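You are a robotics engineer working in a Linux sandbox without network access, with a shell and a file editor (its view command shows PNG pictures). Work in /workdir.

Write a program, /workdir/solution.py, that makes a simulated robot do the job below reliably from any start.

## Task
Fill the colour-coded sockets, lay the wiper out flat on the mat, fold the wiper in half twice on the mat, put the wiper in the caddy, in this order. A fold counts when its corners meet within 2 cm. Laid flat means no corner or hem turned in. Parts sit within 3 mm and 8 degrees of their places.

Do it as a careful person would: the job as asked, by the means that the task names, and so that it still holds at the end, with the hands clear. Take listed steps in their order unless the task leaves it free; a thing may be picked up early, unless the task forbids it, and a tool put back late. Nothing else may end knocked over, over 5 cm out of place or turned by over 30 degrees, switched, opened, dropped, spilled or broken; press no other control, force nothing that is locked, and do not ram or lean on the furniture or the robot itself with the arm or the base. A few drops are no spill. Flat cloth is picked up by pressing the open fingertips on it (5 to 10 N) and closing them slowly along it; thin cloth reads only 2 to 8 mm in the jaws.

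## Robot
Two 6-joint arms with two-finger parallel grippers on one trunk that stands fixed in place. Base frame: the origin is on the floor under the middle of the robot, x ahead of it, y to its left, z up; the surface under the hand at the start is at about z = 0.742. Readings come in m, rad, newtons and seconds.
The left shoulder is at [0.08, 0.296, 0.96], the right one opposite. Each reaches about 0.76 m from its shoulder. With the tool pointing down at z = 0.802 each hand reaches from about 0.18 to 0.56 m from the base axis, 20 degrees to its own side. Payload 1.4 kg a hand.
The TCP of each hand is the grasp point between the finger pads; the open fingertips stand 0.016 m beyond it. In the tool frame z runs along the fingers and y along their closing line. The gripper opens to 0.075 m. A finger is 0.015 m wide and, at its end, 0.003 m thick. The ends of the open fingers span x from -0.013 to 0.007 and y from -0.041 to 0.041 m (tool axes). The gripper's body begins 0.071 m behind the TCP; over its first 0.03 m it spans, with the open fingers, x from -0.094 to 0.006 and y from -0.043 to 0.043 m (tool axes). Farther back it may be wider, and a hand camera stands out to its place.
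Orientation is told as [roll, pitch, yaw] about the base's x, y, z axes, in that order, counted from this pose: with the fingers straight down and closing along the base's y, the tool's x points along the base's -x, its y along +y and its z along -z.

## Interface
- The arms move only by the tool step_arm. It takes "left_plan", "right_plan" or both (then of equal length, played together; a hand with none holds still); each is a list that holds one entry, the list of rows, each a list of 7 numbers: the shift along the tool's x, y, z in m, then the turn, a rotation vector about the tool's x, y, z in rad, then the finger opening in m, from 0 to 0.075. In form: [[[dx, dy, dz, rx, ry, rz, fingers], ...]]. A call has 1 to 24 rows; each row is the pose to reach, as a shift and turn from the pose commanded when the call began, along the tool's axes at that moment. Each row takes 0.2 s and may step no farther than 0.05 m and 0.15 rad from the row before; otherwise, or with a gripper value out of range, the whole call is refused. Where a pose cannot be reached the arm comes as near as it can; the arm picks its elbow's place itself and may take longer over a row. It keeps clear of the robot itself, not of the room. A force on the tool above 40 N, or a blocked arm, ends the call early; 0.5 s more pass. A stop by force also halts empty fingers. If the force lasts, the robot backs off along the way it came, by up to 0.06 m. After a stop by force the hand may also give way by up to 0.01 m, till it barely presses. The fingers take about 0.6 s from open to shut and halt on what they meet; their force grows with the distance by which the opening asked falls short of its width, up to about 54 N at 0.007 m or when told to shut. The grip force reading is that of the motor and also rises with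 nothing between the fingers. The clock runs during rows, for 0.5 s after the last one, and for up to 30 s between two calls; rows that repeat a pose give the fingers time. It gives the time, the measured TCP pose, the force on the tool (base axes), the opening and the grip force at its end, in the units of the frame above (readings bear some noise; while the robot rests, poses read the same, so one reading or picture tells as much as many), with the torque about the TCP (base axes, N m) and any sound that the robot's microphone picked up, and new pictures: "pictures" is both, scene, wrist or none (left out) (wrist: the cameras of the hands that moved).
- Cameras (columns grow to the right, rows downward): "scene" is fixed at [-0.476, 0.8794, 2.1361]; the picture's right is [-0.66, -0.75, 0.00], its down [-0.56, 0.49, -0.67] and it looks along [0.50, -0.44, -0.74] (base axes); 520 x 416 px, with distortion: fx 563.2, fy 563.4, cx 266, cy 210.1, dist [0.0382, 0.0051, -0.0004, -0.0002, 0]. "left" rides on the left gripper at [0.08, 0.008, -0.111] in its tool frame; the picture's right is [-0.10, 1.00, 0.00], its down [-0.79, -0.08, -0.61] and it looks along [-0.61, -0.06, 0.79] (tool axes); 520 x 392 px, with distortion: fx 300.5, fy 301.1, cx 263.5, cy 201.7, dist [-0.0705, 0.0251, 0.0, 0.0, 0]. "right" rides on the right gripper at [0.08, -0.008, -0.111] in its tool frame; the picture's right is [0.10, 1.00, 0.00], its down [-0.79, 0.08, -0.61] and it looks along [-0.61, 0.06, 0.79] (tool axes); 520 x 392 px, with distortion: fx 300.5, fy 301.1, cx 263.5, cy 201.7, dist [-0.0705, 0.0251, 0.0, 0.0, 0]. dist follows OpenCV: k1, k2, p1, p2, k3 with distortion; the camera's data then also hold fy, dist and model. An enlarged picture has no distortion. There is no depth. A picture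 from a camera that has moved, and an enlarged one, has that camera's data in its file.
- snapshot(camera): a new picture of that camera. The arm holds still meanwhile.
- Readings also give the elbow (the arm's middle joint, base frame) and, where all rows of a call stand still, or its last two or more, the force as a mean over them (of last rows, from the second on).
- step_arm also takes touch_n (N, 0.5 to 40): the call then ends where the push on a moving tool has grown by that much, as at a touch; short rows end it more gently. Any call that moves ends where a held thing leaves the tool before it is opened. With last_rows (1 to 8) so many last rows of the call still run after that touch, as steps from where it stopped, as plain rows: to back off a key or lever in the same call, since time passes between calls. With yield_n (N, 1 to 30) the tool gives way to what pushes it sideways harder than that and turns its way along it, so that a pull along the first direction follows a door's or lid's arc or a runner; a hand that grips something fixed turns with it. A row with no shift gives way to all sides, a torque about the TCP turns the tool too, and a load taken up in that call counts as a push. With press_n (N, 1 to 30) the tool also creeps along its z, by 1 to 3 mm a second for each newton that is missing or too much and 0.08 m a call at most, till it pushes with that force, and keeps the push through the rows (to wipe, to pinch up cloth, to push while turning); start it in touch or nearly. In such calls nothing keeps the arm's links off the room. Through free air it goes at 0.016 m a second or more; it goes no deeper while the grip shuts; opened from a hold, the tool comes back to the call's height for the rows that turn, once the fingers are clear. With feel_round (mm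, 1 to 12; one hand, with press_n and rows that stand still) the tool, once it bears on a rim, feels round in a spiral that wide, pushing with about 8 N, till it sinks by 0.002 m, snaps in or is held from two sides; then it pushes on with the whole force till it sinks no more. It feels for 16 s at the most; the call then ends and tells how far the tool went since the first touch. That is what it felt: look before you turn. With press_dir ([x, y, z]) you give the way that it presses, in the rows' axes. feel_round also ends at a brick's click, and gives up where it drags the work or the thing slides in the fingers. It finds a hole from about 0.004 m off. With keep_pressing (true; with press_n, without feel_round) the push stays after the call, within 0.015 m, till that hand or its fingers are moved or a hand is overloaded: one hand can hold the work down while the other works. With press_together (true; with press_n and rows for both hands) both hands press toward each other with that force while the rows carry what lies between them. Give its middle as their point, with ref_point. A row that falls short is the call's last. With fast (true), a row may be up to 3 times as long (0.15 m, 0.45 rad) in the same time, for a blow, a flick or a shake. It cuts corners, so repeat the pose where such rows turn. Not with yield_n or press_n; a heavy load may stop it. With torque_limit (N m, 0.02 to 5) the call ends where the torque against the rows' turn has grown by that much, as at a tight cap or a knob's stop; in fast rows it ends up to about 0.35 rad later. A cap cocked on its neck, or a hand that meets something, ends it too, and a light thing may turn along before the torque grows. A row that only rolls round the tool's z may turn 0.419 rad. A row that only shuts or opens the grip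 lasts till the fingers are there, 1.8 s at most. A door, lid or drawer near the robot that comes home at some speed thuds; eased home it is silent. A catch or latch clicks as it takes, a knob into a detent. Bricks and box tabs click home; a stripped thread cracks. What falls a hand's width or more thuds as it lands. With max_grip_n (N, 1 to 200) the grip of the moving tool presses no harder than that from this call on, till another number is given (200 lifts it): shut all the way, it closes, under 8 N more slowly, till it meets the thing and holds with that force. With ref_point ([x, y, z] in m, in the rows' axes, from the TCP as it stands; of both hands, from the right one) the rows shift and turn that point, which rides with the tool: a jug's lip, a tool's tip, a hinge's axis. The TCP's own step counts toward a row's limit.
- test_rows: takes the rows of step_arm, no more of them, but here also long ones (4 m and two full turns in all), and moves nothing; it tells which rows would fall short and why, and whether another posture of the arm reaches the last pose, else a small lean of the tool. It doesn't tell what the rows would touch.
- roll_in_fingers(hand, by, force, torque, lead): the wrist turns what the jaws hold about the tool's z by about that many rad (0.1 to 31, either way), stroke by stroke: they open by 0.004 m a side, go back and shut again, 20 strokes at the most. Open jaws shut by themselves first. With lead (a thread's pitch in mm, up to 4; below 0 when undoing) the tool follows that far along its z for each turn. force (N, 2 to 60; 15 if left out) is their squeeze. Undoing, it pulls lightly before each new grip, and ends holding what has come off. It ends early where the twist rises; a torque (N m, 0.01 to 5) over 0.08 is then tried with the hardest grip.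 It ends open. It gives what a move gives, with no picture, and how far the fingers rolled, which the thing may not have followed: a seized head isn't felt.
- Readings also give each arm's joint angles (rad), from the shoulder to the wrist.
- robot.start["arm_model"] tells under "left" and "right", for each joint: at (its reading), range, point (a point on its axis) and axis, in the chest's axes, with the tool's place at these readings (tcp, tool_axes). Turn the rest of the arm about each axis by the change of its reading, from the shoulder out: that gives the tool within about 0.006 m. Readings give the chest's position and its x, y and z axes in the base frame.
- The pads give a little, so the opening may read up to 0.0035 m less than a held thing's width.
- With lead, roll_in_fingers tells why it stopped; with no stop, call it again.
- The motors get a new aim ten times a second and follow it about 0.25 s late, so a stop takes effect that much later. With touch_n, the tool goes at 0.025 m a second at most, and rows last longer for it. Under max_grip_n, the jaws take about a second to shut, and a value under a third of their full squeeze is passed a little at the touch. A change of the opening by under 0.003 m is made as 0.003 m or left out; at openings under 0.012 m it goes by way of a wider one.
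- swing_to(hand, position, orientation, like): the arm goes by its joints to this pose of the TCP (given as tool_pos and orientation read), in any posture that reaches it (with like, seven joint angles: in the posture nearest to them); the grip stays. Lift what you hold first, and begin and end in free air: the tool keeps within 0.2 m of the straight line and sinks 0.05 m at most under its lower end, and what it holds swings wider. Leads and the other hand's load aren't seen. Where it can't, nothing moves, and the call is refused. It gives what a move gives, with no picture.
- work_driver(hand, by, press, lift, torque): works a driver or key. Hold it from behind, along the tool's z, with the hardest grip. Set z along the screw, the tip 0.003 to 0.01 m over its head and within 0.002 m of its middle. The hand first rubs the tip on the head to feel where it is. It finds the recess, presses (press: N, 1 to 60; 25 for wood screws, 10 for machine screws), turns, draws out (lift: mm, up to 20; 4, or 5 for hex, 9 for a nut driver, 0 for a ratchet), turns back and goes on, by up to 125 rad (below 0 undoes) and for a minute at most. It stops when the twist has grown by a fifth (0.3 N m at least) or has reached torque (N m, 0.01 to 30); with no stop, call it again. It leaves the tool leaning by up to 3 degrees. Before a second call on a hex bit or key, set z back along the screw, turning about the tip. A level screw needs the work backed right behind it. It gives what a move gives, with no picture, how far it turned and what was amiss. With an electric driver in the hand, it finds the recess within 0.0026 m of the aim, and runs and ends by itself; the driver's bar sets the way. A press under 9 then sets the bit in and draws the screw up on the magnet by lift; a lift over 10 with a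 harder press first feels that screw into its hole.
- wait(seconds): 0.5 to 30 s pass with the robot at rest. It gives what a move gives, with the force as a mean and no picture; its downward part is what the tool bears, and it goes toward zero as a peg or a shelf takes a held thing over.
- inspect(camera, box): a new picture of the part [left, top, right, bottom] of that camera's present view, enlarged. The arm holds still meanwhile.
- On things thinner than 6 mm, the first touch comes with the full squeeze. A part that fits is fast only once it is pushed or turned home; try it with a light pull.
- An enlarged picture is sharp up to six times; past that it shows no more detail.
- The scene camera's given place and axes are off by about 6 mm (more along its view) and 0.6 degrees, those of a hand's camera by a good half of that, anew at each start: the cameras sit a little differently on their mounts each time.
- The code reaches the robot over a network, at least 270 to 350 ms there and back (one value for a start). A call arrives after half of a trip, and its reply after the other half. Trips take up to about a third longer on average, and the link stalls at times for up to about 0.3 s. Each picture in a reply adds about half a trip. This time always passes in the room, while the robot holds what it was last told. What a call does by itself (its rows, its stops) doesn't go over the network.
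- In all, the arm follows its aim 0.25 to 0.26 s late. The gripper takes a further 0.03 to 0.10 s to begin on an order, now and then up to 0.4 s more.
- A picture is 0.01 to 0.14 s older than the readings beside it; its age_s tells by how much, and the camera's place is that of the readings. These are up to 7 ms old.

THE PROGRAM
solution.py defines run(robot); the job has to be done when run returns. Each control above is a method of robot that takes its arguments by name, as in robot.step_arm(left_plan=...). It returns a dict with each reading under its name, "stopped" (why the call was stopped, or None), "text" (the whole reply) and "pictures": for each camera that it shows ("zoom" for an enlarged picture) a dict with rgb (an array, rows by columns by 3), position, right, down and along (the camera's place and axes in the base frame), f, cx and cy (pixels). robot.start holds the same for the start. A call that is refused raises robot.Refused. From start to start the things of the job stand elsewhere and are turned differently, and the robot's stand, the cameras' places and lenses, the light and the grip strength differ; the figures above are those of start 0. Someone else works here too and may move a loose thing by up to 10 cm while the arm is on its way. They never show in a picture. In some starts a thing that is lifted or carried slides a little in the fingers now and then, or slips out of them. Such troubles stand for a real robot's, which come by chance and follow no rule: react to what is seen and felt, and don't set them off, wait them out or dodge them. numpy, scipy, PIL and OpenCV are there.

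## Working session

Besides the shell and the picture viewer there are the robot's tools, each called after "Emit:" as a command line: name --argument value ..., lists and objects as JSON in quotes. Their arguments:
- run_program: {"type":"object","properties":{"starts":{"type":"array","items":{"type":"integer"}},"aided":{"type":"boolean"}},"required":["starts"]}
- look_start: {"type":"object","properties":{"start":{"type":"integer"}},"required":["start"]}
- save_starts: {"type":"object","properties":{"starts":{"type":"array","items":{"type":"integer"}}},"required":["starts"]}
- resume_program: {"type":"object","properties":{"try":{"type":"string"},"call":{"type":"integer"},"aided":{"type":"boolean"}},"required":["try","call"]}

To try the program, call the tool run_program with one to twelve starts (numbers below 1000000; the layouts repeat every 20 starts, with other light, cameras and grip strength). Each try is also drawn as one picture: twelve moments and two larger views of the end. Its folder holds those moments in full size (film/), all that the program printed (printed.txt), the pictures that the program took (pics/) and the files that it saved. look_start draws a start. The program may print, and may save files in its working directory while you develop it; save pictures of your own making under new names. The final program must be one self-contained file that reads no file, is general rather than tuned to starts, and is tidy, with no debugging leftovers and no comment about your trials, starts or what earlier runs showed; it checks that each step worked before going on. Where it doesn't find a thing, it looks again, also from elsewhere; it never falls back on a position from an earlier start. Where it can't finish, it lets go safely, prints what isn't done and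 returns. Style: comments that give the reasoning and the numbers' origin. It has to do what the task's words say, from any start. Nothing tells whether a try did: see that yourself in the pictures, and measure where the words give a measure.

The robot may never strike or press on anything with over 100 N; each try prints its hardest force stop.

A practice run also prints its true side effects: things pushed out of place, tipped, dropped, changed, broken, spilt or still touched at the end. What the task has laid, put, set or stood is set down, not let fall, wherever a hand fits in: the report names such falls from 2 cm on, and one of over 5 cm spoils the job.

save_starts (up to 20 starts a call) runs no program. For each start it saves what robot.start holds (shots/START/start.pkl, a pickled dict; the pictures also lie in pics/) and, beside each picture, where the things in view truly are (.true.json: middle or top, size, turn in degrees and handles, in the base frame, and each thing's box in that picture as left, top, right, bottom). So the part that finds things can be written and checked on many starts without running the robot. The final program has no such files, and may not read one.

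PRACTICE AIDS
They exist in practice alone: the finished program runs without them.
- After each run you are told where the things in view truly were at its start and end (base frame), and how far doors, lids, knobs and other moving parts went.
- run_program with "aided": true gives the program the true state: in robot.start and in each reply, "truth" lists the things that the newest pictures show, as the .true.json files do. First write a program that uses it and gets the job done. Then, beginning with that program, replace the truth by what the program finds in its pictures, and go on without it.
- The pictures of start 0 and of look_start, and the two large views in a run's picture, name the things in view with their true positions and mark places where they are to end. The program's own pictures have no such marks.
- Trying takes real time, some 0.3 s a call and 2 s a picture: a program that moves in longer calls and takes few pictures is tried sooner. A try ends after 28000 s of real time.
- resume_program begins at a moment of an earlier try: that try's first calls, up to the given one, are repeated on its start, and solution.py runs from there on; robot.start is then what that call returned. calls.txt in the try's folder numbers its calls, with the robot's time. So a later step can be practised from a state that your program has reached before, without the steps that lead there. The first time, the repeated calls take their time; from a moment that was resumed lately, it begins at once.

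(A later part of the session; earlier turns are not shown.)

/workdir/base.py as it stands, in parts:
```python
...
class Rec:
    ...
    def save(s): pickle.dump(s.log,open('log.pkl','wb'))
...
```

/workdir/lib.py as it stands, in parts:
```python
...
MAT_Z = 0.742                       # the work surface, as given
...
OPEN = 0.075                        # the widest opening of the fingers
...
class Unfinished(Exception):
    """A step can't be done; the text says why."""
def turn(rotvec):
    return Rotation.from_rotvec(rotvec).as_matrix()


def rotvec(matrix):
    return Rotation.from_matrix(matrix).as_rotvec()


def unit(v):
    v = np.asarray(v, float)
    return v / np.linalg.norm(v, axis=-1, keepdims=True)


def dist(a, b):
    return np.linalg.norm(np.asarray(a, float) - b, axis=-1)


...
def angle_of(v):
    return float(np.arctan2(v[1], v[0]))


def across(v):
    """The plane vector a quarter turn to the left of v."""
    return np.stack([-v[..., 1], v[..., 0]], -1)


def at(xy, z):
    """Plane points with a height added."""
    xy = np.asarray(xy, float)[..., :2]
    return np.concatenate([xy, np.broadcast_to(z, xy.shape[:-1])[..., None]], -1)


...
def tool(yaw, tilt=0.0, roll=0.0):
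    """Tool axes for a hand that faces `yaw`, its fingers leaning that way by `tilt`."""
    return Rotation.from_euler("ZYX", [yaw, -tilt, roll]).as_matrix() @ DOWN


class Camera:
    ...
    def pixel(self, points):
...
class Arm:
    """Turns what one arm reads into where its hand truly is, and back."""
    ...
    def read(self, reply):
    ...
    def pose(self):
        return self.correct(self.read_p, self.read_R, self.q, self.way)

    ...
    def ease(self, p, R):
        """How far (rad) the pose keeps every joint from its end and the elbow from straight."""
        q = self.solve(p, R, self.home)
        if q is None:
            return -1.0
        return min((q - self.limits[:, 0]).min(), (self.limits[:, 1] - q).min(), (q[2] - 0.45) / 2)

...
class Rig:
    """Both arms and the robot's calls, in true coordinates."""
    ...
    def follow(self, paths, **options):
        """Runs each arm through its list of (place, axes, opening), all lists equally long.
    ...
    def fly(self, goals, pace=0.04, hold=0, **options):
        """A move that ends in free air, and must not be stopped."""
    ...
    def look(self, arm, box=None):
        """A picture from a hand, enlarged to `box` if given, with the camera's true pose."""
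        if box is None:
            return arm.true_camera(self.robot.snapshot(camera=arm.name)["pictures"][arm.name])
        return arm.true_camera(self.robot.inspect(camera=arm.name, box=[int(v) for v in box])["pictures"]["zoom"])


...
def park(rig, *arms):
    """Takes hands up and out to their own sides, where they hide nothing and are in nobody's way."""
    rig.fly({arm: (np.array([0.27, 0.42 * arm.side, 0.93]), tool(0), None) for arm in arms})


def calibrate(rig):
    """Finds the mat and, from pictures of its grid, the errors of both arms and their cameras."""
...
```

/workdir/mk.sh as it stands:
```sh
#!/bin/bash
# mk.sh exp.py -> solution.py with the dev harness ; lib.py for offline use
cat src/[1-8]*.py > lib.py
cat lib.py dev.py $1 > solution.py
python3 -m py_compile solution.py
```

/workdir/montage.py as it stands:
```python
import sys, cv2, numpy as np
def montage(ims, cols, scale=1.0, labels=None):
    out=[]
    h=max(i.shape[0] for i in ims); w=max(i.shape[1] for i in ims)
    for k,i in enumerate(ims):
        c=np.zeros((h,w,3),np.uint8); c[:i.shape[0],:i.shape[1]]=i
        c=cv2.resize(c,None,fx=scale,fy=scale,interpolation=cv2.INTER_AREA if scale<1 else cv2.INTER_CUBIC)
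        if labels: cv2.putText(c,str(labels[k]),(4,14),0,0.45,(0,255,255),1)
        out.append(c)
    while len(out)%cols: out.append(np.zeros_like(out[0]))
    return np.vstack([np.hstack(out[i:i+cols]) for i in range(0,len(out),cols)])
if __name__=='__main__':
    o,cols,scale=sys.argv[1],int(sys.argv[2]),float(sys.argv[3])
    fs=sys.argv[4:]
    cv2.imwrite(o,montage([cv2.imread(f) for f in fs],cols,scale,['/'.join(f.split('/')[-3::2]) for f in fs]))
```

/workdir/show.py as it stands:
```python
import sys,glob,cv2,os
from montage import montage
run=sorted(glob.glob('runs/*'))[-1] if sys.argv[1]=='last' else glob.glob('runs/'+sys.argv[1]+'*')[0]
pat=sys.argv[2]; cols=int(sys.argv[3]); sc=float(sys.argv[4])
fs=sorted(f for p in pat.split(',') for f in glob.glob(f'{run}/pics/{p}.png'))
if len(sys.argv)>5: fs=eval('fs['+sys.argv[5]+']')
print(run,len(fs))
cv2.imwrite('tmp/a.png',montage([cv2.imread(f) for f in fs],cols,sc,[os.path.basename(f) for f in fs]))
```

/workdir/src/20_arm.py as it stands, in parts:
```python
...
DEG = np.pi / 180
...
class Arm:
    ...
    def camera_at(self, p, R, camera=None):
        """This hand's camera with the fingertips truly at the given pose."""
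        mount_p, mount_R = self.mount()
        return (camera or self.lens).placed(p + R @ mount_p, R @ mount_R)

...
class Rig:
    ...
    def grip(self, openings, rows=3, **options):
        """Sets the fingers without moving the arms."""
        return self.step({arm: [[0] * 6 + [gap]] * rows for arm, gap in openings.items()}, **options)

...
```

View /workdir/start0/pics/000_scene.png

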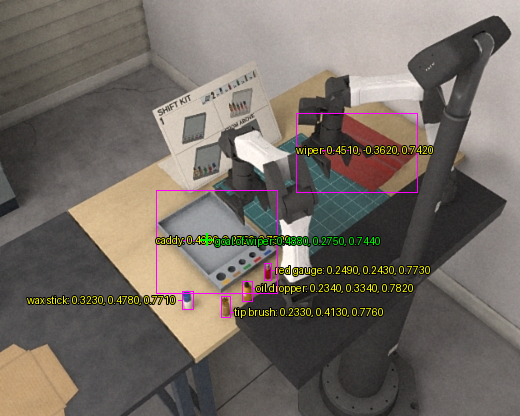

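```bash
cd /workdir && ls runs runs/009_start0 runs/009_start0/film shots/0 shots/0/pics && cat shots/0/pics/000_scene.true.json | head -c 5000; python3 - <<'E'
import json,glob
import numpy as np
for s in range(20):
    T={}
    for f in glob.glob(f'shots/{s}/pics/*.true.json'):
        d=json.load(open(f))
        d=d if isinstance(d,list) else d.get('things',d)
        for t in d: T[t['name']+('_top' if 'top' in t else '')]=t
    m=np.array(T['mat_top']['top'][:2]) if 'mat_top' in T else None
    w=T.get('wiper')
    print(s,m,np.round(np.array(w['own_corners'])[:,:2],3).tolist() if w else None)
E
```

```text
runs:
002_start1
003_start0
004_start0
005_start0
006_start12
006_start15
006_start8
007_start12
007_start4
007_start8
008_start0
009_start0

runs/009_start0:
calls.txt
film
film.png
log.pkl
pics
printed.txt
solution.py

runs/009_start0/film:
00_0s.png
01_3s.png
02_8s.png
03_21s.png
04_29s.png
05_35s.png
06_42s.png
07_48s.png
08_56s.png
09_71s.png
10_77s.png
11_77s.png

shots/0:
pics
start.pkl

shots/0/pics:
000_left.json
000_left.png
000_left.true.json
000_right.json
000_right.png
000_right.true.json
000_scene.json
000_scene.png
000_scene.true.json
{"time_s": 0.0, "things": [{"name": "oil dropper", "centre": [0.234, 0.334, 0.782], "size": [0.027, 0.027, 0.084], "yaw": 131.0, "tilt": 0, "foot_top_z": [0.74, 0.824], "box": [242, 281, 252, 301]}, {"name": "tip brush", "centre": [0.233, 0.413, 0.776], "size": [0.022, 0.022, 0.072], "yaw": 118.0, "tilt": 0, "foot_top_z": [0.74, 0.812], "box": [221, 296, 230, 317]}, {"name": "green gauge", "centre": [0.215, 0.179, 0.773], "size": [0.02, 0.02, 0.065], "yaw": -56.0, "tilt": 0, "foot_top_z": [0.74, 0.805]}, {"name": "red gauge", "centre": [0.249, 0.243, 0.773], "size": [0.02, 0.02, 0.065], "yaw": -59.0, "tilt": 0, "foot_top_z":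 [0.74, 0.805], "box": [264, 263, 271, 280]}, {"name": "wax stick", "centre": [0.323, 0.478, 0.771], "size": [0.023, 0.023, 0.061], "yaw": -139.0, "tilt": 0, "foot_top_z": [0.74, 0.801], "box": [182, 291, 193, 309]}, {"name": "wiper", "centre": [0.451, -0.362, 0.742], "corners": [[0.298, -0.513, 0.742], [0.635, -0.481, 0.741], [0.603, -0.205, 0.743], [0.273, -0.248, 0.744]], "top_z": 0.75, "own_corners": [[0.273, -0.248, 0.744], [0.298, -0.513, 0.742], [0.635, -0.481, 0.741], [0.603, -0.205, 0.743]], "lies_open": 0.99, "box": [296, 113, 417, 192]}, {"name": "mat", "top": [0.42, -0.07, 0.742], "size": [0.42, 0.47], "yaw": -90.0}, {"name": "caddy", "top": [0.488, 0.275, 0.744], "size": [0.2, 0.258], "yaw": -90.0}, {"name": "caddy", "centre": [0.46, 0.275, 0.752], "size": [0.216, 0.33, 0.024], "yaw": -90.0, "tilt": 0, "foot_top_z": [0.74, 0.764], "box": [156, 190, 277, 293]}]}0 [ 0.42 -0.07] [[0.273, -0.248], [0.298, -0.513], [0.635, -0.481], [0.603, -0.205]]
1 [ 0.52 -0.12] [[0.289, -0.349], [0.388, -0.597], [0.702, -0.471], [0.594, -0.214]]
2 [ 0.52 -0.02] [[0.347, -0.192], [0.351, -0.458], [0.689, -0.453], [0.68, -0.175]]
3 [ 0.52 -0.12] [[0.256, -0.465], [0.374, -0.699], [0.678, -0.553], [0.549, -0.306]]
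4 [ 0.52 -0.12] [[0.338, -0.429], [0.418, -0.684], [0.74, -0.583], [0.652, -0.319]]
5 [ 0.52 -0.12] [[0.388, -0.305], [0.323, -0.563], [0.651, -0.646], [0.714, -0.375]]
6 [ 0.42 -0.12] [[0.296, -0.335], [0.258, -0.599], [0.592, -0.647], [0.627, -0.371]]
7 [ 0.47 -0.12] [[0.281, -0.269], [0.26, -0.535], [0.597, -0.562], [0.614, -0.284]]
8 [ 0.52 -0.12] [[0.34, -0.255], [0.339, -0.522], [0.676, -0.524], [0.674, -0.246]]
9 [ 0.47 -0.12] [[0.275, -0.359], [0.339, -0.618], [0.667, -0.537], [0.595, -0.268]]
10 [ 0.52 -0.12] [[0.249, -0.444], [0.351, -0.688], [0.66, -0.551], [0.542, -0.299]]
11 [ 0.47 -0.07] [[0.229, -0.315], [0.217, -0.582], [0.554, -0.597], [0.561, -0.319]]
12 [ 0.47 -0.07] [[0.334, -0.343], [0.362, -0.609], [0.698, -0.572], [0.663, -0.296]]
13 [ 0.42 -0.12] [[0.231, -0.427], [0.342, -0.67], [0.649, -0.529], [0.529, -0.279]]
14 [ 0.47 -0.02] [[0.297, -0.258], [0.355, -0.518], [0.685, -0.446], [0.62, -0.176]]
15 [ 0.47 -0.07] [[0.221, -0.321], [0.305, -0.575], [0.626, -0.468], [0.533, -0.206]]
16 [ 0.52 -0.07] [[0.324, -0.298], [0.384, -0.558], [0.713, -0.482], [0.646, -0.212]]
17 [ 0.47 -0.07] [[0.224, -0.386], [0.335, -0.629], [0.643, -0.488], [0.522, -0.238]]
18 [ 0.57 -0.02] [[0.396, -0.195], [0.309, -0.448], [0.629, -0.556], [0.714, -0.291]]
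19 [ 0.42 -0.07] [[0.279, -0.281], [0.203, -0.537], [0.527, -0.633], [0.601, -0.365]]
```

```bash
cd /workdir && ./mk.sh e1.py && python3 - <<'E'
from lib import *
import pickle
np.set_printoptions(linewidth=200,suppress=True,precision=3)
st=pickle.load(open('shots/0/start.pkl','rb'))
a=Arm(st,'right'); print(a.limits, a.pivots, a.axes)
import time; t=time.time()
for yaw in (-0.8,0,0.8,1.57,2.2):
  print('yaw',yaw)
  for x in (0.2,0.3,0.4,0.5,0.6,0.66):
    row=[]
    for y in (-0.6,-0.5,-0.4,-0.3,-0.2,-0.1,0,0.1,0.2):
        ok=[t_ for t_ in (0,0.2,0.4,0.6,-0.2,-0.4,-0.6) if a.ease(np.array([x,y,0.745]),tool(yaw,t_))>0.03]
        row.append('%4.1f'%ok[0] if ok else '   -')
    print(x,' '.join(row))
print(time.time()-t)
E
```

```text
[[-2.583  3.019]
 [-1.536  2.059]
 [ 0.035  3.054]
 [-1.536  1.536]
 [ 0.035  3.107]
 [-2.059  2.059]] [[ 0.06  -0.3    0.919]
 [ 0.074 -0.285  0.96 ]
 [ 0.138 -0.22   1.208]
 [ 0.314 -0.042  1.236]
 [ 0.342 -0.014  1.161]
 [ 0.314 -0.042  1.126]] [[ 0.     0.     1.   ]
 [-0.712  0.702  0.   ]
 [-0.712  0.702  0.   ]
 [-0.712  0.702  0.   ]
 [-0.702 -0.712  0.003]
 [ 0.    -0.005 -1.   ]]
yaw -0.8
0.2  0.0  0.0  0.0  0.0  0.0  0.0  0.0  0.0  0.0
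0.3  0.0  0.0  0.0  0.0  0.0  0.0  0.0  0.0 -0.2
0.4  0.0  0.0  0.0  0.0  0.0  0.0  0.0  0.0    -
0.5  0.2  0.0  0.0  0.0  0.0  0.0  0.4    -    -
0.6  0.6  0.4  0.4  0.4  0.4    -    -    -    -
0.66    -    -  0.6  0.6    -    -    -    -    -
yaw 0
0.2  0.0  0.0  0.0  0.0  0.0  0.0  0.0  0.0  0.2
0.3  0.0  0.0  0.0  0.0  0.0  0.0  0.0  0.0  0.6
0.4  0.0  0.0  0.0  0.0  0.0  0.0  0.0  0.2    -
0.5  0.2  0.0  0.0  0.0  0.0  0.0  0.2  0.6    -
0.6  0.6  0.4  0.4  0.4  0.4  0.4  0.6    -    -
0.66    -  0.6  0.6  0.6  0.6  0.6    -    -    -
yaw 0.8
0.2  0.0  0.0  0.0  0.0  0.0  0.0  0.0  0.0  0.2
0.3  0.0  0.0  0.0  0.0  0.0  0.0  0.0  0.0  0.4
0.4  0.0  0.0  0.0  0.0  0.0  0.0  0.0  0.2  0.6
0.5  0.4  0.0  0.0  0.0  0.0  0.0  0.2  0.6    -
0.6    -    -  0.4  0.4  0.4  0.4  0.6    -    -
0.66    -    -    -  0.6  0.6    -    -    -    -
yaw 1.57
0.2    -    -  0.0  0.0  0.0  0.0  0.0  0.0  0.2
0.3    - -0.4  0.0  0.0  0.0  0.0  0.0  0.0  0.4
0.4    -  0.0  0.0  0.0  0.0  0.0  0.0  0.2  0.6
0.5 -0.4  0.0  0.0  0.0  0.0  0.0  0.2  0.6    -
0.6    -    -    -    -    -    -    -    -    -
0.66    -    -    -    -    -    -    -    -    -
yaw 2.2
0.2    -    -    -  0.0  0.0  0.0  0.0  0.0  0.2
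0.3    -    -    - -0.2  0.0  0.0  0.0  0.0  0.4
0.4    -    -    - -0.2  0.0  0.0  0.0  0.2    -
0.5    -    -    - -0.4  0.0  0.0    -    -    -
0.6    -    -    -    - -0.2    -    -    -    -
0.66    -    -    -    -    -    -    -    -    -
14.80937647819519
```

```bash
cd /workdir && mkdir -p tmp/states && cat > dev.py <<'E'


# ======================= DEV =======================
import pickle, time as _time, traceback, glob, os
np.set_printoptions(linewidth=200, suppress=True, precision=4)
class Tap:
    def __init__(s, robot): s._r=robot; s.start=robot.start; s.Refused=robot.Refused; s.log=[('start',{},robot.start)]; s.truth={}; s._t(robot.start); s.base=0
    def _t(s,o):
        for t in o.get('truth',[]) or []: s.truth[t['name']+('_top' if 'top' in t else '')]=t
    def __getattr__(s,n):
        def f(**k):
            o=getattr(s._r,n)(**k); s.log.append((n,k,o)); s._t(o); return o
        return f
def _key(o): return np.r_[o['time_s']*0.01,o['left_joint angles'],o['right_joint angles']]
def checkpoint(rig,tag):
    r=rig.robot; o=r.wait(seconds=0.5); rig.robot=None
    n=r.base+len(r.log)-1
    blob=pickle.dumps((rig,r.start,r.truth,n,tag)); rig.robot=r
    f='/workdir/tmp/states/%d_%d'%(_time.time()*1000,os.getpid())
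    open(f+'.pkl','wb').write(blob); np.save(f+'.npy',_key(o)); print('CP',tag,n,'t',round(o['time_s']))
def _rebind():
    import sys,types
    m=sys.modules.get(Rig.__module__)
    if m is None or getattr(m,'Rig',None) is not Rig:
        m=types.ModuleType(Rig.__module__); m.__dict__.update(globals()); sys.modules[Rig.__module__]=m
def begin(tap):
    _rebind()
    if tap.start['time_s']<0.01:
        rig=Rig(tap); rig.tag='start'; return rig
    k=_key(tap.start); fs=sorted(glob.glob('/workdir/tmp/states/*.npy'))[::-1]
    d=[np.abs(np.load(f)-k).max() for f in fs]; f=fs[int(np.argmin(d))]
    rig,start,truth,n,tag=pickle.load(open(f[:-4]+'.pkl','rb')); now=tap.start
    tap.start=start; tap.truth={**truth,**tap.truth}; tap.base=n; rig.robot=tap; rig.tag=tag
    for a in rig.arms: a.read(now)
    if min(d)>0.002: print('STATE MISMATCH',min(d))
    return rig
def variant():
    n=int(open('/workdir/tmp/variant').read()); open('/workdir/tmp/variant','w').write(str(n+1)); print('variant',n); return n
def offset(rig): return rig.mat-np.array(rig.robot.truth['mat_top']['top'][:2])
def peek(rig,c=None,half=0.3):
    c=at(rig.mat+[-0.05,0],0.75) if c is None else c; p=rig.scene; u,v=p.pixel(c); w=p.f*half/((c-p.p)@p.R[:,2])
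    rig.robot.inspect(camera='scene',box=[int(max(u-w,0)),int(max(v-0.8*w,0)),int(min(u+w,520)),int(min(v+0.8*w,416))])
    t=rig.robot.truth.get('wiper')
    if t: return np.array(t['own_corners'])[:,:2]+offset(rig)
def tell(rig,tag,c=None,half=0.3):
    W=peek(rig,c,half); t=rig.robot.truth['wiper']; z=np.array(t['own_corners'])[:,2]-MAT_Z
    print(tag,np.round(np.c_[W,z]*1000).astype(int).tolist(),'top',round((t['top_z']-MAT_Z)*1000),t['lies_open'],'sides',np.round(dist(W,np.roll(W,1,0))*1000).astype(int),'gaps',[round(a.width*1000,1) for a in rig.arms])
    return W
def run(robot):
    tap=Tap(robot)
    try: experiment(tap)
    except Exception: traceback.print_exc(limit=-3)
    finally: pickle.dump(tap.log,open('log.pkl','wb'))
E
cat > ecloth.py <<'E'
def ground(R,z=MAT_Z):
    return z+0.001+0.007*abs(R[2,0])
def reach(arm,xy,yaw,z=MAT_Z,least=0.0):
    for t in np.arange(least,0.66,0.05):
        if arm.ease(at(xy,z),tool(yaw,t))>0.03 and arm.ease(at(xy,z+0.05),tool(yaw,t))>0.02: return tool(yaw,t)
    raise Unfinished(f'no reach {arm.name} {xy} {yaw}')
def pinch(rig,goals,g0=0.03,force=7,n=8,z=MAT_Z):
    rig.fly({a:(at(xy,0.79),R,g0) for a,(xy,R) in goals.items()})
    rig.fly({a:(at(xy,ground(R,z)+0.008),R,g0) for a,(xy,R) in goals.items()},pace=0.015)
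    P={}
    for a,(xy,R) in goals.items():
        p=at(xy+0.7*(xy-a.pose[0][:2]),ground(R,z))
        P[a]=[(p,R,g0,force*s) for s in (0,0.3,0.6,1,1)]+[(p,R,g,force) for g in np.linspace(g0,0,n+1)[1:]]+[(p,R,0,force)]*4+[(p,R,0,force*s) for s in (0.5,0)]
    print('pinch',rig.follow(P),[(np.round((a.pose[0]-at(xy,MAT_Z))*1000,1),a.width) for a,(xy,R) in goals.items()])
def snaps(rig):
    for a in rig.arms: rig.look(a)
def slerp(R0,R1,s): return R0@turn(s*rotvec(R0.T@R1))
E
cat > e2.py <<'E'
def experiment(tap):
    rig=begin(tap); r=rig.right
    if rig.tag=='start':
        calibrate(rig); peek(rig); checkpoint(rig,'cal')
    W=tell(rig,'before',at(rig.mat+[0,-0.3],0.75))
    u=unit(W[3]-W[0]); a=(W[0]+W[3])/2-0.025*across(u); yaw=angle_of(u)+np.pi/2
    b=rig.mat+[-0.235+0.02+0.169,0]; b[1]=min(rig.mat[1]+0.21-0.02,0.14)-0.025
    R0=reach(r,a,yaw); R1=reach(r,b,np.pi/2); F=3
    rig.fly({r:(at(a,0.79),R0,OPEN)}); rig.fly({r:(at(a,ground(R0)+0.006),R0,OPEN)},pace=0.015)
    P=[(at(a,ground(R0)),R0,OPEN,F*s) for s in (0,0.5,1,1)]
    n=int(dist(a,b)/0.015)
    for s in np.linspace(0,1,n+1)[1:]:
        R=slerp(R0,R1,s); P.append((at(a+s*(b-a),ground(R)),R,OPEN,F))
    P+=[P[-1]]*2
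    print(rig.follow({r:P}),np.round((r.pose[0]-at(b,MAT_Z))*1000),r.force)
    rig.look(r)
    rig.fly({r:(at(b,0.79),R1,OPEN)},pace=0.015)
    rig.fly({r:(at(rig.mat+[-0.15,0],0.95),tool(0.5),OPEN)}); rig.look(r)
    park(rig,r); tell(rig,'laid'); print('goal',b)
    checkpoint(rig,'laid')
E
cat > mk.sh <<'E'
#!/bin/bash
# mk.sh exp.py... -> solution.py with the dev harness ; lib.py for offline use
cat src/[1-8]*.py > lib.py
cat lib.py dev.py "$@" > solution.py
python3 -m py_compile solution.py
E
./mk.sh ecloth.py e2.py
```

```text
(no output)
```

Emit:
run_program --starts '[0,3,19]' --aided true

```text
start 0: the program ran to its end; ended at 94 s after 62 calls; force stops 0; side effects: none; picture: runs/010_start0/film.png
truly, at the start (base frame, m): oil dropper middle [0.234, 0.334, 0.782], turned 131.0 degrees; tip brush middle [0.233, 0.413, 0.776], turned 118.0 degrees; green gauge middle [0.215, 0.179, 0.773], turned -56.0 degrees; red gauge middle [0.249, 0.243, 0.773], turned -59.0 degrees; wax stick middle [0.323, 0.478, 0.771], turned -139.0 degrees; wiper middle [0.451, -0.362, 0.742], its own corners [[0.273, -0.248, 0.744], [0.298, -0.513, 0.742], [0.635, -0.481, 0.741], [0.603, -0.205, 0.743]], 99% lying open; mat top [0.42, -0.07, 0.742], turned -90.0 degrees; caddy top [0.488, 0.275, 0.744], turned -90.0 degrees; caddy middle [0.46, 0.275, 0.752], turned -90.0 degrees
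truly, at the end (base frame, m): oil dropper middle [0.234, 0.334, 0.782], turned 131.0 degrees; tip brush middle [0.233, 0.413, 0.776], turned 118.0 degrees; red gauge middle [0.249, 0.243, 0.773], turned -59.0 degrees; wax stick middle [0.323, 0.478, 0.771], turned -139.0 degrees; wiper middle [0.375, -0.032, 0.743], its own corners [[0.209, 0.103, 0.744], [0.211, -0.173, 0.744], [0.544, -0.17, 0.743], [0.544, 0.108, 0.743]], 100% lying open; mat top [0.42, -0.07, 0.742], turned -90.0 degrees; caddy middle [0.46, 0.275, 0.752], turned -90.0 degrees
CP cal 50 t 70
before [[279, -254, 2], [304, -519, 0], [641, -487, -1], [609, -211, 1]] top 8 0.99 sides [333 266 339 278] gaps [74.9, 74.9]
None [  2. -11.   3.] [-0.6 -2.1  2.5]
laid [[215, 97, 2], [217, -179, 2], [550, -176, 1], [550, 102, 1]] top 3 1.0 sides [335 276 333 278] gaps [74.9, 74.9]
goal [0.3797 0.0888]
CP laid 62 t 94

start 3: the program ran to its end; ended at 76 s after 51 calls; force stops 0; side effects: none; picture: runs/010_start3/film.png
truly, at the start (base frame, m): oil dropper middle [0.399, 0.446, 0.782], turned 173.0 degrees; tip brush middle [0.348, 0.194, 0.776], turned 4.0 degrees; green gauge middle [0.309, 0.132, 0.773], turned 69.0 degrees; red gauge middle [0.306, 0.184, 0.773], turned 43.0 degrees; wax stick middle [0.375, 0.376, 0.771], turned 80.0 degrees; wiper middle [0.464, -0.507, 0.741], its own corners [[0.256, -0.465, 0.739], [0.374, -0.699, 0.745], [0.678, -0.553, 0.741], [0.549, -0.306, 0.743]], 99% lying open; mat top [0.52, -0.12, 0.742], turned -90.0 degrees; caddy top [0.588, 0.225, 0.744], turned -90.0 degrees; caddy middle [0.56, 0.225, 0.752], turned -90.0 degrees
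truly, at the end (base frame, m): oil dropper middle [0.399, 0.446, 0.782], turned 173.0 degrees; tip brush middle [0.348, 0.194, 0.776], turned 4.0 degrees; green gauge middle [0.309, 0.132, 0.773], turned 69.0 degrees; red gauge middle [0.306, 0.184, 0.773], turned 43.0 degrees; wax stick middle [0.375, 0.376, 0.771], turned 80.0 degrees; wiper middle [0.464, -0.507, 0.741], its own corners [[0.256, -0.465, 0.739], [0.374, -0.699, 0.745], [0.678, -0.553, 0.741], [0.549, -0.306, 0.743]], 99% lying open; mat top [0.52, -0.12, 0.742], turned -90.0 degrees; caddy top [0.588, 0.225, 0.744], turned -90.0 degrees; caddy middle [0.56, 0.225, 0.752], turned -90.0 degrees
CP cal 50 t 75
before [[255, -472, -3], [373, -706, 3], [677, -560, -1], [548, -313, 1]] top 8 0.99 sides [333 262 337 279] gaps [75.1, 74.5]
Traceback (most recent call last):
  File "solution.py", line 682, in run
    try: experiment(tap)
         ~~~~~~~~~~^^^^^
  File "solution.py", line 709, in experiment
    R0=reach(r,a,yaw); R1=reach(r,b,np.pi/2); F=3
  File "solution.py", line 690, in reach
    raise Unfinished(f'no reach {arm.name} {xy} {yaw}')
<run_path>.Unfinished: no reach right [ 0.4134 -0.4143] 2.067988395357381

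start 19: the program ran to its end; ended at 84 s after 50 calls; force stops 0; side effects: none; picture: runs/010_start19/film.png
truly, at the start (base frame, m): oil dropper middle [0.256, 0.283, 0.782], turned -114.0 degrees; tip brush middle [0.244, 0.187, 0.776], turned -59.0 degrees; green gauge middle [0.305, 0.443, 0.773], turned 87.0 degrees; red gauge middle [0.252, 0.375, 0.773], turned 92.0 degrees; wax stick middle [0.228, 0.452, 0.771], turned 92.0 degrees; wiper middle [0.401, -0.454, 0.741], its own corners [[0.279, -0.281, 0.742], [0.203, -0.537, 0.742], [0.527, -0.633, 0.741], [0.601, -0.365, 0.741]], 99% lying open; mat top [0.42, -0.07, 0.742], turned -90.0 degrees; caddy top [0.488, 0.275, 0.744], turned -90.0 degrees; caddy middle [0.46, 0.275, 0.752], turned -90.0 degrees
truly, at the end (base frame, m): oil dropper middle [0.256, 0.283, 0.782], turned -114.0 degrees; tip brush middle [0.244, 0.187, 0.776], turned -59.0 degrees; green gauge middle [0.305, 0.443, 0.773], turned 87.0 degrees; red gauge middle [0.252, 0.375, 0.773], turned 92.0 degrees; wax stick middle [0.228, 0.452, 0.771], turned 92.0 degrees; wiper middle [0.38, -0.036, 0.744], its own corners [[0.26, 0.029, 0.743], [0.214, -0.174, 0.744], [0.548, -0.173, 0.743], [0.547, 0.105, 0.743]], 96% lying open; mat top [0.42, -0.07, 0.742], turned -90.0 degrees; caddy middle [0.46, 0.275, 0.752], turned -90.0 degrees
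CP cal 38 t 60
before [[277, -282, 0], [201, -538, 0], [525, -634, -1], [599, -366, -1]] top 8 0.99 sides [333 267 338 278] gaps [75.1, 74.7]
None [ 3. -8.  2.] [ 0.  -2.7  1.8]
laid [[258, 28, 1], [212, -175, 2], [546, -174, 1], [545, 104, 1]] top 21 0.96 sides [297 208 334 278] gaps [75.1, 74.7]
goal [0.3718 0.0942]
CP laid 50 t 84
```

```bash
cd /workdir && python3 - <<'E'
import glob,cv2
from montage import montage
fs=[]
for r in ('010_start0','010_start19'):
    f=sorted(glob.glob(f'runs/{r}/pics/*.png')); fs+=f[-3:]
cv2.imwrite('tmp/a.png',montage([cv2.imread(f) for f in fs],3,1.0,[f[5:] for f in fs]))
E
```

```text
(no output)
```

View /workdir/tmp/a.png

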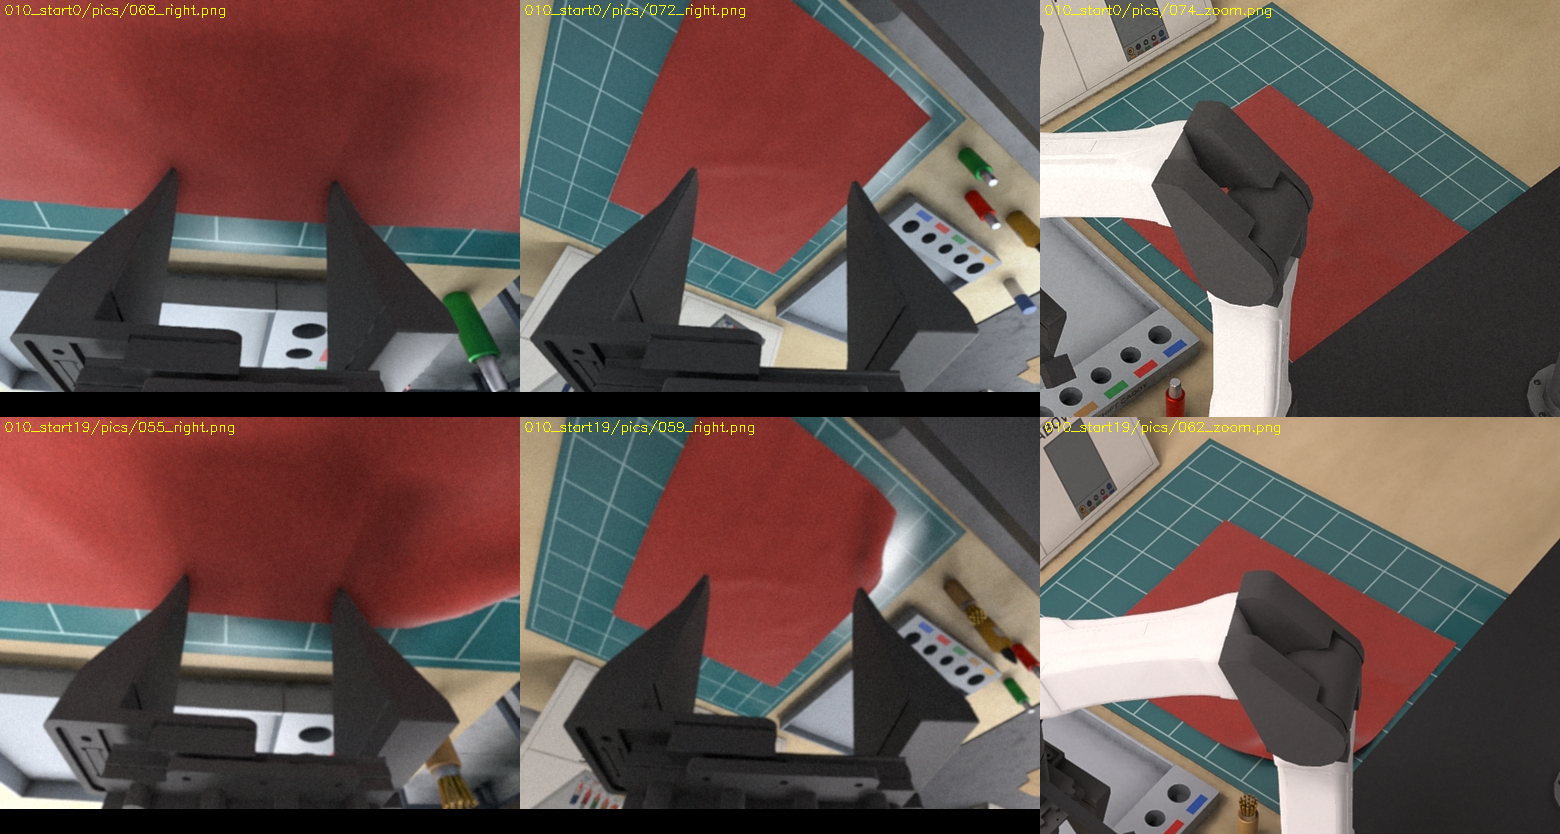

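```bash
cd /workdir && cat >> ecloth.py <<'E'
def pinch2(rig,goals,g0=0.03,force=7,n=8,z=MAT_Z):
    """goals: arm -> (xy of the middle at the start, R, shift while closing)"""
    rig.fly({a:(at(xy,0.79),R,g0) for a,(xy,R,d) in goals.items()})
    rig.fly({a:(at(xy,ground(R,z)+0.01),R,g0) for a,(xy,R,d) in goals.items()},pace=0.015)
    P={}
    for a,(xy,R,d) in goals.items():
        p=at(xy+0.7*(xy-a.pose[0][:2]),ground(R,z)); d=at(d,0)
        P[a]=[(p,R,g0,force*s) for s in (0,0.3,0.6,1,1)]+[(p+s*d,R,g0*(1-s),force) for s in np.linspace(0,1,n+1)[1:]]+[(p+d,R,0,force)]*4+[(p+d,R,0,force*s) for s in (0.5,0)]
    print('pinch',rig.follow(P),[(np.round((a.pose[0]-at(xy+d,MAT_Z))*1000).tolist(),a.width) for a,(xy,R,d) in goals.items()])
E
cat > e3.py <<'E'
def experiment(tap):
    rig=begin(tap); r,l=rig.right,rig.left
    v=variant()
    W=peek(rig)
    yaw,ix,iy,g0,peak,endtilt=[(0,0.015,0.022,0.03,0.8,0.5),(0.785,0.022,0.022,0.03,0.8,0.5),(1.3,0.02,0.018,0.03,0.8,0.3)][v]
    G={};E={}
    for a,far,near in ((l,W[3],W[0]),(r,W[2],W[1])):
        inw=np.array([-1,-a.side]); xy=far+inw*[ix,iy]; R=reach(a,xy,-yaw*a.side)
        c=R[:2,1]*np.sign(R[:2,1]@inw); G[a]=(xy,R,c*g0/2)
        g=xy+c*g0/2; m=g+c*0.0
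        E[a]=(g,np.array([near[0]+far[0]-g[0],g[1]]),R,tool(-yaw*a.side,endtilt))
    pinch2(rig,G,g0); snaps(rig)
    P={}
    for a,(p0,p1,R0,R1) in E.items():
        L=dist(p0,p1)/2; P[a]=[]
        for s in np.linspace(0,1,21)[1:]:
            k=(1-np.cos(np.pi*s))/2
            h=L*peak*(0.5*np.sin(np.pi*s)+0.5*(1-abs(2*k-1)))
            P[a].append((at(p0+k*(p1-p0),MAT_Z+0.005+0.012*s+h),slerp(R0,R1,k),0))
    rig.follow({a:p[:10] for a,p in P.items()}); tell(rig,'mid')
    rig.follow({a:p[10:] for a,p in P.items()}); tell(rig,'over'); snaps(rig)
    rig.grip({l:0.03,r:0.03},rows=4); 
    rig.fly({a:(at(p1,0.80),R1,None) for a,(p0,p1,R0,R1) in E.items()},pace=0.015)
    park(rig,l,r); tell(rig,'folded')
    rig.fly({r:(at(rig.mat+[-0.15,0],0.93),tool(0.5),OPEN)}); rig.look(r); park(rig,r)
    checkpoint(rig,'fold1')
E
./mk.sh ecloth.py e3.py; echo 0 > tmp/variant
```

```text
(no output)
```

Emit:
resume_program --try "010_start0" --call 62 --aided true

```text
start 0: the program ran to its end; ended at 107 s after 9 calls; force stops 0; side effects: none; picture: runs/011_start0/film.png
truly, at the start (base frame, m): oil dropper middle [0.234, 0.334, 0.782], turned 131.0 degrees; tip brush middle [0.233, 0.413, 0.776], turned 118.0 degrees; green gauge middle [0.215, 0.179, 0.773], turned -56.0 degrees; red gauge middle [0.249, 0.243, 0.773], turned -59.0 degrees; wax stick middle [0.323, 0.478, 0.771], turned -139.0 degrees; wiper middle [0.451, -0.362, 0.742], its own corners [[0.273, -0.248, 0.744], [0.298, -0.513, 0.742], [0.635, -0.481, 0.741], [0.603, -0.205, 0.743]], 99% lying open; mat top [0.42, -0.07, 0.742], turned -90.0 degrees; caddy top [0.488, 0.275, 0.744], turned -90.0 degrees; caddy middle [0.46, 0.275, 0.752], turned -90.0 degrees
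truly, at the end (base frame, m): oil dropper middle [0.234, 0.334, 0.782], turned 131.0 degrees; tip brush middle [0.233, 0.413, 0.776], turned 118.0 degrees; red gauge middle [0.249, 0.243, 0.773], turned -59.0 degrees; wax stick middle [0.323, 0.478, 0.771], turned -139.0 degrees; wiper middle [0.376, -0.032, 0.743], its own corners [[0.209, 0.103, 0.744], [0.211, -0.173, 0.744], [0.544, -0.168, 0.743], [0.542, 0.107, 0.743]], 100% lying open; mat top [0.42, -0.07, 0.742], turned -90.0 degrees; caddy top [0.488, 0.275, 0.744], turned -90.0 degrees; caddy middle [0.46, 0.275, 0.752], turned -90.0 degrees; leaflet middle [0.769, 0.01, 0.873], turned -90.0 degrees
variant 0
pinch None [([-1.0, 9.0, 4.0], 0.0), ([0.0, -9.0, 5.0], 0.0)]
mid [[215, 97, 2], [217, -179, 2], [550, -174, 1], [548, 101, 1]] top 3 1.0 sides [333 276 333 275] gaps [0.0, 0.0]
Traceback (most recent call last):
  File "solution.py", line 643, in f
    o=getattr(s._r,n)(**k); s.log.append((n,k,o)); s._t(o); return o
Refused: row 1 steps farther than a row can; nothing moved
```

Emit:
resume_program --try "010_start0" --call 62 --aided true

```text
start 0: the program ran to its end; ended at 125 s after 20 calls; force stops 0; side effects: none; picture: runs/012_start0/film.png
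truly, at the start (base frame, m): oil dropper middle [0.234, 0.334, 0.782], turned 131.0 degrees; tip brush middle [0.233, 0.413, 0.776], turned 118.0 degrees; green gauge middle [0.215, 0.179, 0.773], turned -56.0 degrees; red gauge middle [0.249, 0.243, 0.773], turned -59.0 degrees; wax stick middle [0.323, 0.478, 0.771], turned -139.0 degrees; wiper middle [0.451, -0.362, 0.742], its own corners [[0.273, -0.248, 0.744], [0.298, -0.513, 0.742], [0.635, -0.481, 0.741], [0.603, -0.205, 0.743]], 99% lying open; mat top [0.42, -0.07, 0.742], turned -90.0 degrees; caddy top [0.488, 0.275, 0.744], turned -90.0 degrees; caddy middle [0.46, 0.275, 0.752], turned -90.0 degrees
truly, at the end (base frame, m): oil dropper middle [0.234, 0.334, 0.782], turned 131.0 degrees; tip brush middle [0.233, 0.413, 0.776], turned 118.0 degrees; red gauge middle [0.249, 0.243, 0.773], turned -59.0 degrees; wax stick middle [0.323, 0.478, 0.771], turned -139.0 degrees; wiper middle [0.316, -0.016, 0.746], its own corners [[0.206, 0.106, 0.744], [0.217, -0.171, 0.744], [0.466, -0.043, 0.743], [0.272, 0.1, 0.746]], 59% lying open; mat top [0.42, -0.07, 0.742], turned -90.0 degrees; caddy middle [0.46, 0.275, 0.752], turned -90.0 degrees
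variant 1
pinch None [([3.0, 3.0, 5.0], 0.0022), ([4.0, -5.0, 5.0], 0.0)]
mid [[217, 99, 2], [223, -178, 2], [524, -80, 1], [391, 70, 99]] top 127 0.72 sides [176 277 317 200] gaps [2.2, 0.0]
over [[212, 100, 2], [223, -177, 2], [472, -49, 1], [279, 69, 34]] top 66 0.59 sides [ 74 277 280 226] gaps [2.2, 0.0]
folded [[212, 100, 2], [223, -177, 2], [472, -49, 1], [278, 94, 4]] top 32 0.59 sides [ 66 277 280 241] gaps [30.0, 30.0]
CP fold1 82 t 125
```

```bash
cd /workdir && python3 - <<'E'
import glob,cv2
from montage import montage
fs=[]
for r in ('011_start0','012_start0'):
    f=sorted(glob.glob(f'runs/{r}/pics/*t.png')); print(f); fs+=[x for x in f if '000_' not in x][:2]
cv2.imwrite('tmp/a.png',montage([cv2.imread(f) for f in fs],4,0.8,[f[5:] for f in fs]))
import pickle,numpy as np
for r in ('011_start0','012_start0'):
  for n,k,o in pickle.load(open(f'runs/{r}/log.pkl','rb'))[:6]:
    if 'left_tool_pos' in o: print(n,o['time_s'],o['left_tool_pos'],o['left_ft_force'],o['right_tool_pos'],o['right_ft_force'],o['left_orientation'])
E
```

```text
['runs/011_start0/pics/084_left.png', 'runs/011_start0/pics/085_right.png']
['runs/012_start0/pics/085_left.png', 'runs/012_start0/pics/086_right.png', 'runs/012_start0/pics/092_left.png', 'runs/012_start0/pics/093_right.png', 'runs/012_start0/pics/100_right.png']
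start 93.5 [0.2646, 0.4244, 0.9459] [-0.7, -0.6, -0.6] [0.2636, -0.4108, 0.945] [1.1, -0.3, -0.4] [-0.011, -0.002, 0.016]
step_arm 97.4 [0.5273, 0.0849, 0.8084] [-4.6, 1.6, 0.3] [0.5266, -0.1492, 0.808] [-3.5, -0.5, 0.3] [-0.028, -0.138, 0.016]
step_arm 98.8 [0.5272, 0.084, 0.7756] [-0.7, 0.4, 0.7] [0.5275, -0.1483, 0.7728] [0.0, -0.7, 0.2] [-0.03, -0.141, 0.017]
step_arm 103.4 [0.5255, 0.0779, 0.7613] [-0.4, 1.2, 3.1] [0.5257, -0.1423, 0.7599] [-2.6, -1.5, 4.4] [0.005, -0.131, 0.019]
start 93.5 [0.2646, 0.4244, 0.9459] [-0.7, -0.6, -0.6] [0.2636, -0.4108, 0.945] [1.1, -0.3, -0.4] [-0.011, -0.002, 0.016]
step_arm 97.2 [0.5196, 0.088, 0.8064] [-3.9, 1.4, 0.0] [0.5211, -0.1497, 0.8075] [-4.4, -1.0, 0.7] [-0.024, -0.155, -0.757]
step_arm 98.6 [0.5206, 0.0871, 0.7746] [-1.2, 0.6, 0.4] [0.5224, -0.1489, 0.7721] [1.6, -0.1, 0.0] [-0.023, -0.161, -0.759]
step_arm 103.3 [0.5111, 0.0777, 0.7626] [1.2, -0.4, -0.2] [0.5135, -0.1436, 0.7602] [-1.7, -0.7, 3.0] [-0.021, -0.159, -0.763]
```

View /workdir/tmp/a.png

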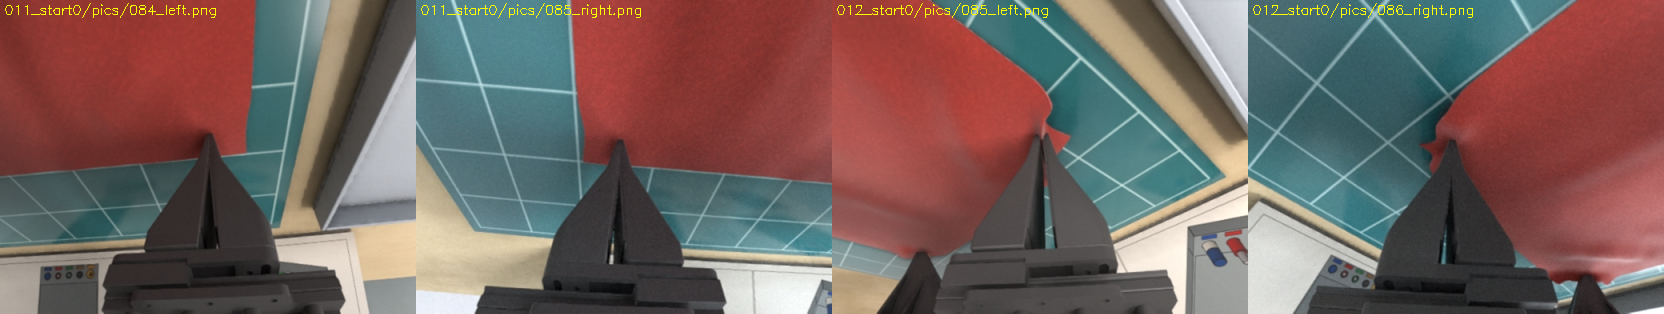

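```bash
cd /workdir && cat > e4.py <<'E'
def experiment(tap):
    rig=begin(tap); r,l=rig.right,rig.left
    W=peek(rig)
    for a,c,inw,yaw,g0 in ((r,W[2],[-0.02,0.03],0,0.04),(l,W[3],[-0.028,-0.028],-0.785,0.04)):
        xy=c+inw; R=reach(a,xy,yaw)
        rig.fly({a:(at(xy,0.79),R,g0)}); rig.fly({a:(at(xy,ground(R)+0.01),R,g0)},pace=0.015)
        p=at(xy+0.7*(xy-a.pose[0][:2]),ground(R))
        rig.follow({a:[(p,R,g0,7*s) for s in (0,0.3,0.6,1,1)]})
        u,v=a.camera_at(np.zeros(3),np.eye(3)).pixel(np.zeros(3)); box=[u-90,v-80,u+90,v+55]
        def rep(): 
            P,Q=a.pose; print(np.round((P-at(xy,MAT_Z))*1000,1),np.round(rotvec(R.T@Q)/DEG,1),a.force,a.width); rig.look(a,box)
        rep(); g=g0
        for g1 in (0.028,0.016,0.008,0):
            rig.follow({a:[(p,R,x,7) for x in np.linspace(g,g1,4)[1:]]}); g=g1; rep()
        rig.fly({a:(p+[0,0,0.02],R,0)},pace=0.01); rep()
        rig.fly({a:(p+[0,0,0.06],R,OPEN)},pace=0.01); park(rig,a)
E
./mk.sh ecloth.py e4.py
```

```text
(no output)
```

Emit:
resume_program --try "010_start0" --call 62 --aided true

```text
start 0: the program ran to its end; ended at 140 s after 33 calls; force stops 0; side effects: none; picture: runs/013_start0/film.png
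truly, at the start (base frame, m): oil dropper middle [0.234, 0.334, 0.782], turned 131.0 degrees; tip brush middle [0.233, 0.413, 0.776], turned 118.0 degrees; green gauge middle [0.215, 0.179, 0.773], turned -56.0 degrees; red gauge middle [0.249, 0.243, 0.773], turned -59.0 degrees; wax stick middle [0.323, 0.478, 0.771], turned -139.0 degrees; wiper middle [0.451, -0.362, 0.742], its own corners [[0.273, -0.248, 0.744], [0.298, -0.513, 0.742], [0.635, -0.481, 0.741], [0.603, -0.205, 0.743]], 99% lying open; mat top [0.42, -0.07, 0.742], turned -90.0 degrees; caddy top [0.488, 0.275, 0.744], turned -90.0 degrees; caddy middle [0.46, 0.275, 0.752], turned -90.0 degrees
truly, at the end (base frame, m): oil dropper middle [0.234, 0.334, 0.782], turned 131.0 degrees; tip brush middle [0.233, 0.413, 0.776], turned 118.0 degrees; green gauge middle [0.215, 0.179, 0.773], turned -56.0 degrees; red gauge middle [0.249, 0.243, 0.773], turned -59.0 degrees; wax stick middle [0.323, 0.478, 0.771], turned -139.0 degrees; wiper middle [0.386, -0.031, 0.743], its own corners [[0.226, 0.111, 0.744], [0.214, -0.164, 0.744], [0.55, -0.172, 0.743], [0.548, 0.1, 0.743]], 100% lying open; mat top [0.42, -0.07, 0.742], turned -90.0 degrees; caddy middle [0.46, 0.275, 0.752], turned -90.0 degrees
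[-0.4 -0.5  3.9] [-0.  -0.3 -0.1] [0.3 0.  6.7] 0.0398
[-0.7 -1.   3.9] [ 0.2 -0.1 -0.1] [0.3 0.3 6.7] 0.0274
[-0.7 -1.5  4. ] [ 0.3 -0.1 -0.1] [ 0.8 -1.4  9.2] 0.0156
[-0.9 -1.2  4. ] [ 0.1 -0.1 -0.1] [1.1 0.8 8.6] 0.0072
[-1.1 -1.   4. ] [ 0.1 -0.1 -0.1] [1.  0.3 7.6] 0.0022
[-1.5 -1.3 17.1] [0.2 0.5 0.1] [ 3.7  0.7 -1.4] 0.0022
[-0.8  1.4  2.5] [ 0.   0.2 -0.2] [-0.2  0.7  6.8] 0.0401
[-2.5  0.1  2.3] [ 0.3  0.3 -0.3] [ 0.7 -0.4  8. ] 0.0269
[-3.9 -1.3  2.4] [ 0.8  0.1 -0.4] [ 0.5 -0.1  8.9] 0.0151
[-3.9 -1.4  2.4] [ 0.8  0.4 -0.2] [ 0.4 -0.4  6.8] 0.0082
[-3.6 -0.8  2.6] [ 0.7  0.5 -0.2] [ 0.8 -0.1  7.5] 0.0022
[-3.1  0.6 16. ] [ 0.5  0.9 -0.3] [-2.9  1.2  1. ] 0.0022
```

```bash
cd /workdir && python3 show.py last '*zoom' 6 0.6 1:
```

```text
runs/013_start0 12
```

View /workdir/tmp/a.png

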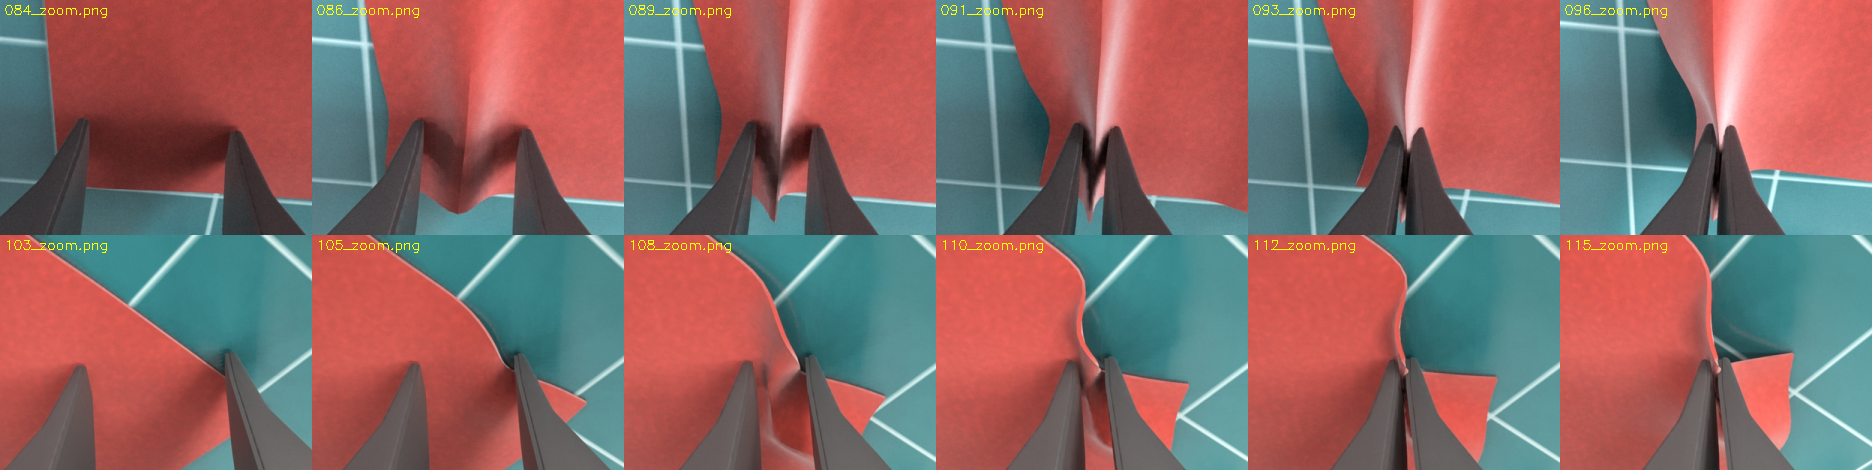

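```bash
cd /workdir && python3 - <<'E'
import pickle
L=pickle.load(open('runs/011_start0/log.pkl','rb'))
for n,k,o in L[-2:-1]: print(n,o['text'][:900])
E
```

```text
step_arm time_s: 105.9
left_tool_pos: [0.5048, 0.0736, 0.7944]
left_orientation: [-0.007, -0.15, 0.019]
left_ft_force: [2.3, -0.9, 0.0]
left_torque: [0.01, 0.01, -0.02]
left_finger_gap: 0.0
left_grasp_force: 14.6
left_joint angles: [0.452, 1.105, 0.0, 0.866, 1.035, 1.634, 0.468]
left_elbow: [0.2897, 0.1881, 1.079]
right_tool_pos: [0.5061, -0.1361, 0.7928]
right_orientation: [-0.017, -0.094, 0.012]
right_ft_force: [1.9, 0.8, -1.2]
right_torque: [-0.04, 0.01, 0.02]
right_finger_gap: 0.0
right_grasp_force: 28.1
right_joint angles: [0.339, 1.056, 0.0, 0.969, 1.031, 1.618, 0.326]
right_elbow: [0.2958, -0.2169, 1.09]
left joints allow a turn about the tool's z of: [2.618, -1.571]
right joints allow a turn about the tool's z of: [1.745, -2.443]
chest position: [0.0002, 0.0003, 0.96]
chest axes: [[1.0, 0.0, 0.0], [0.0, 1.0, 0.0], [0.0, 0.0, 1.0]]
stopped in row 4 (left hand): the held thing left the tool
```

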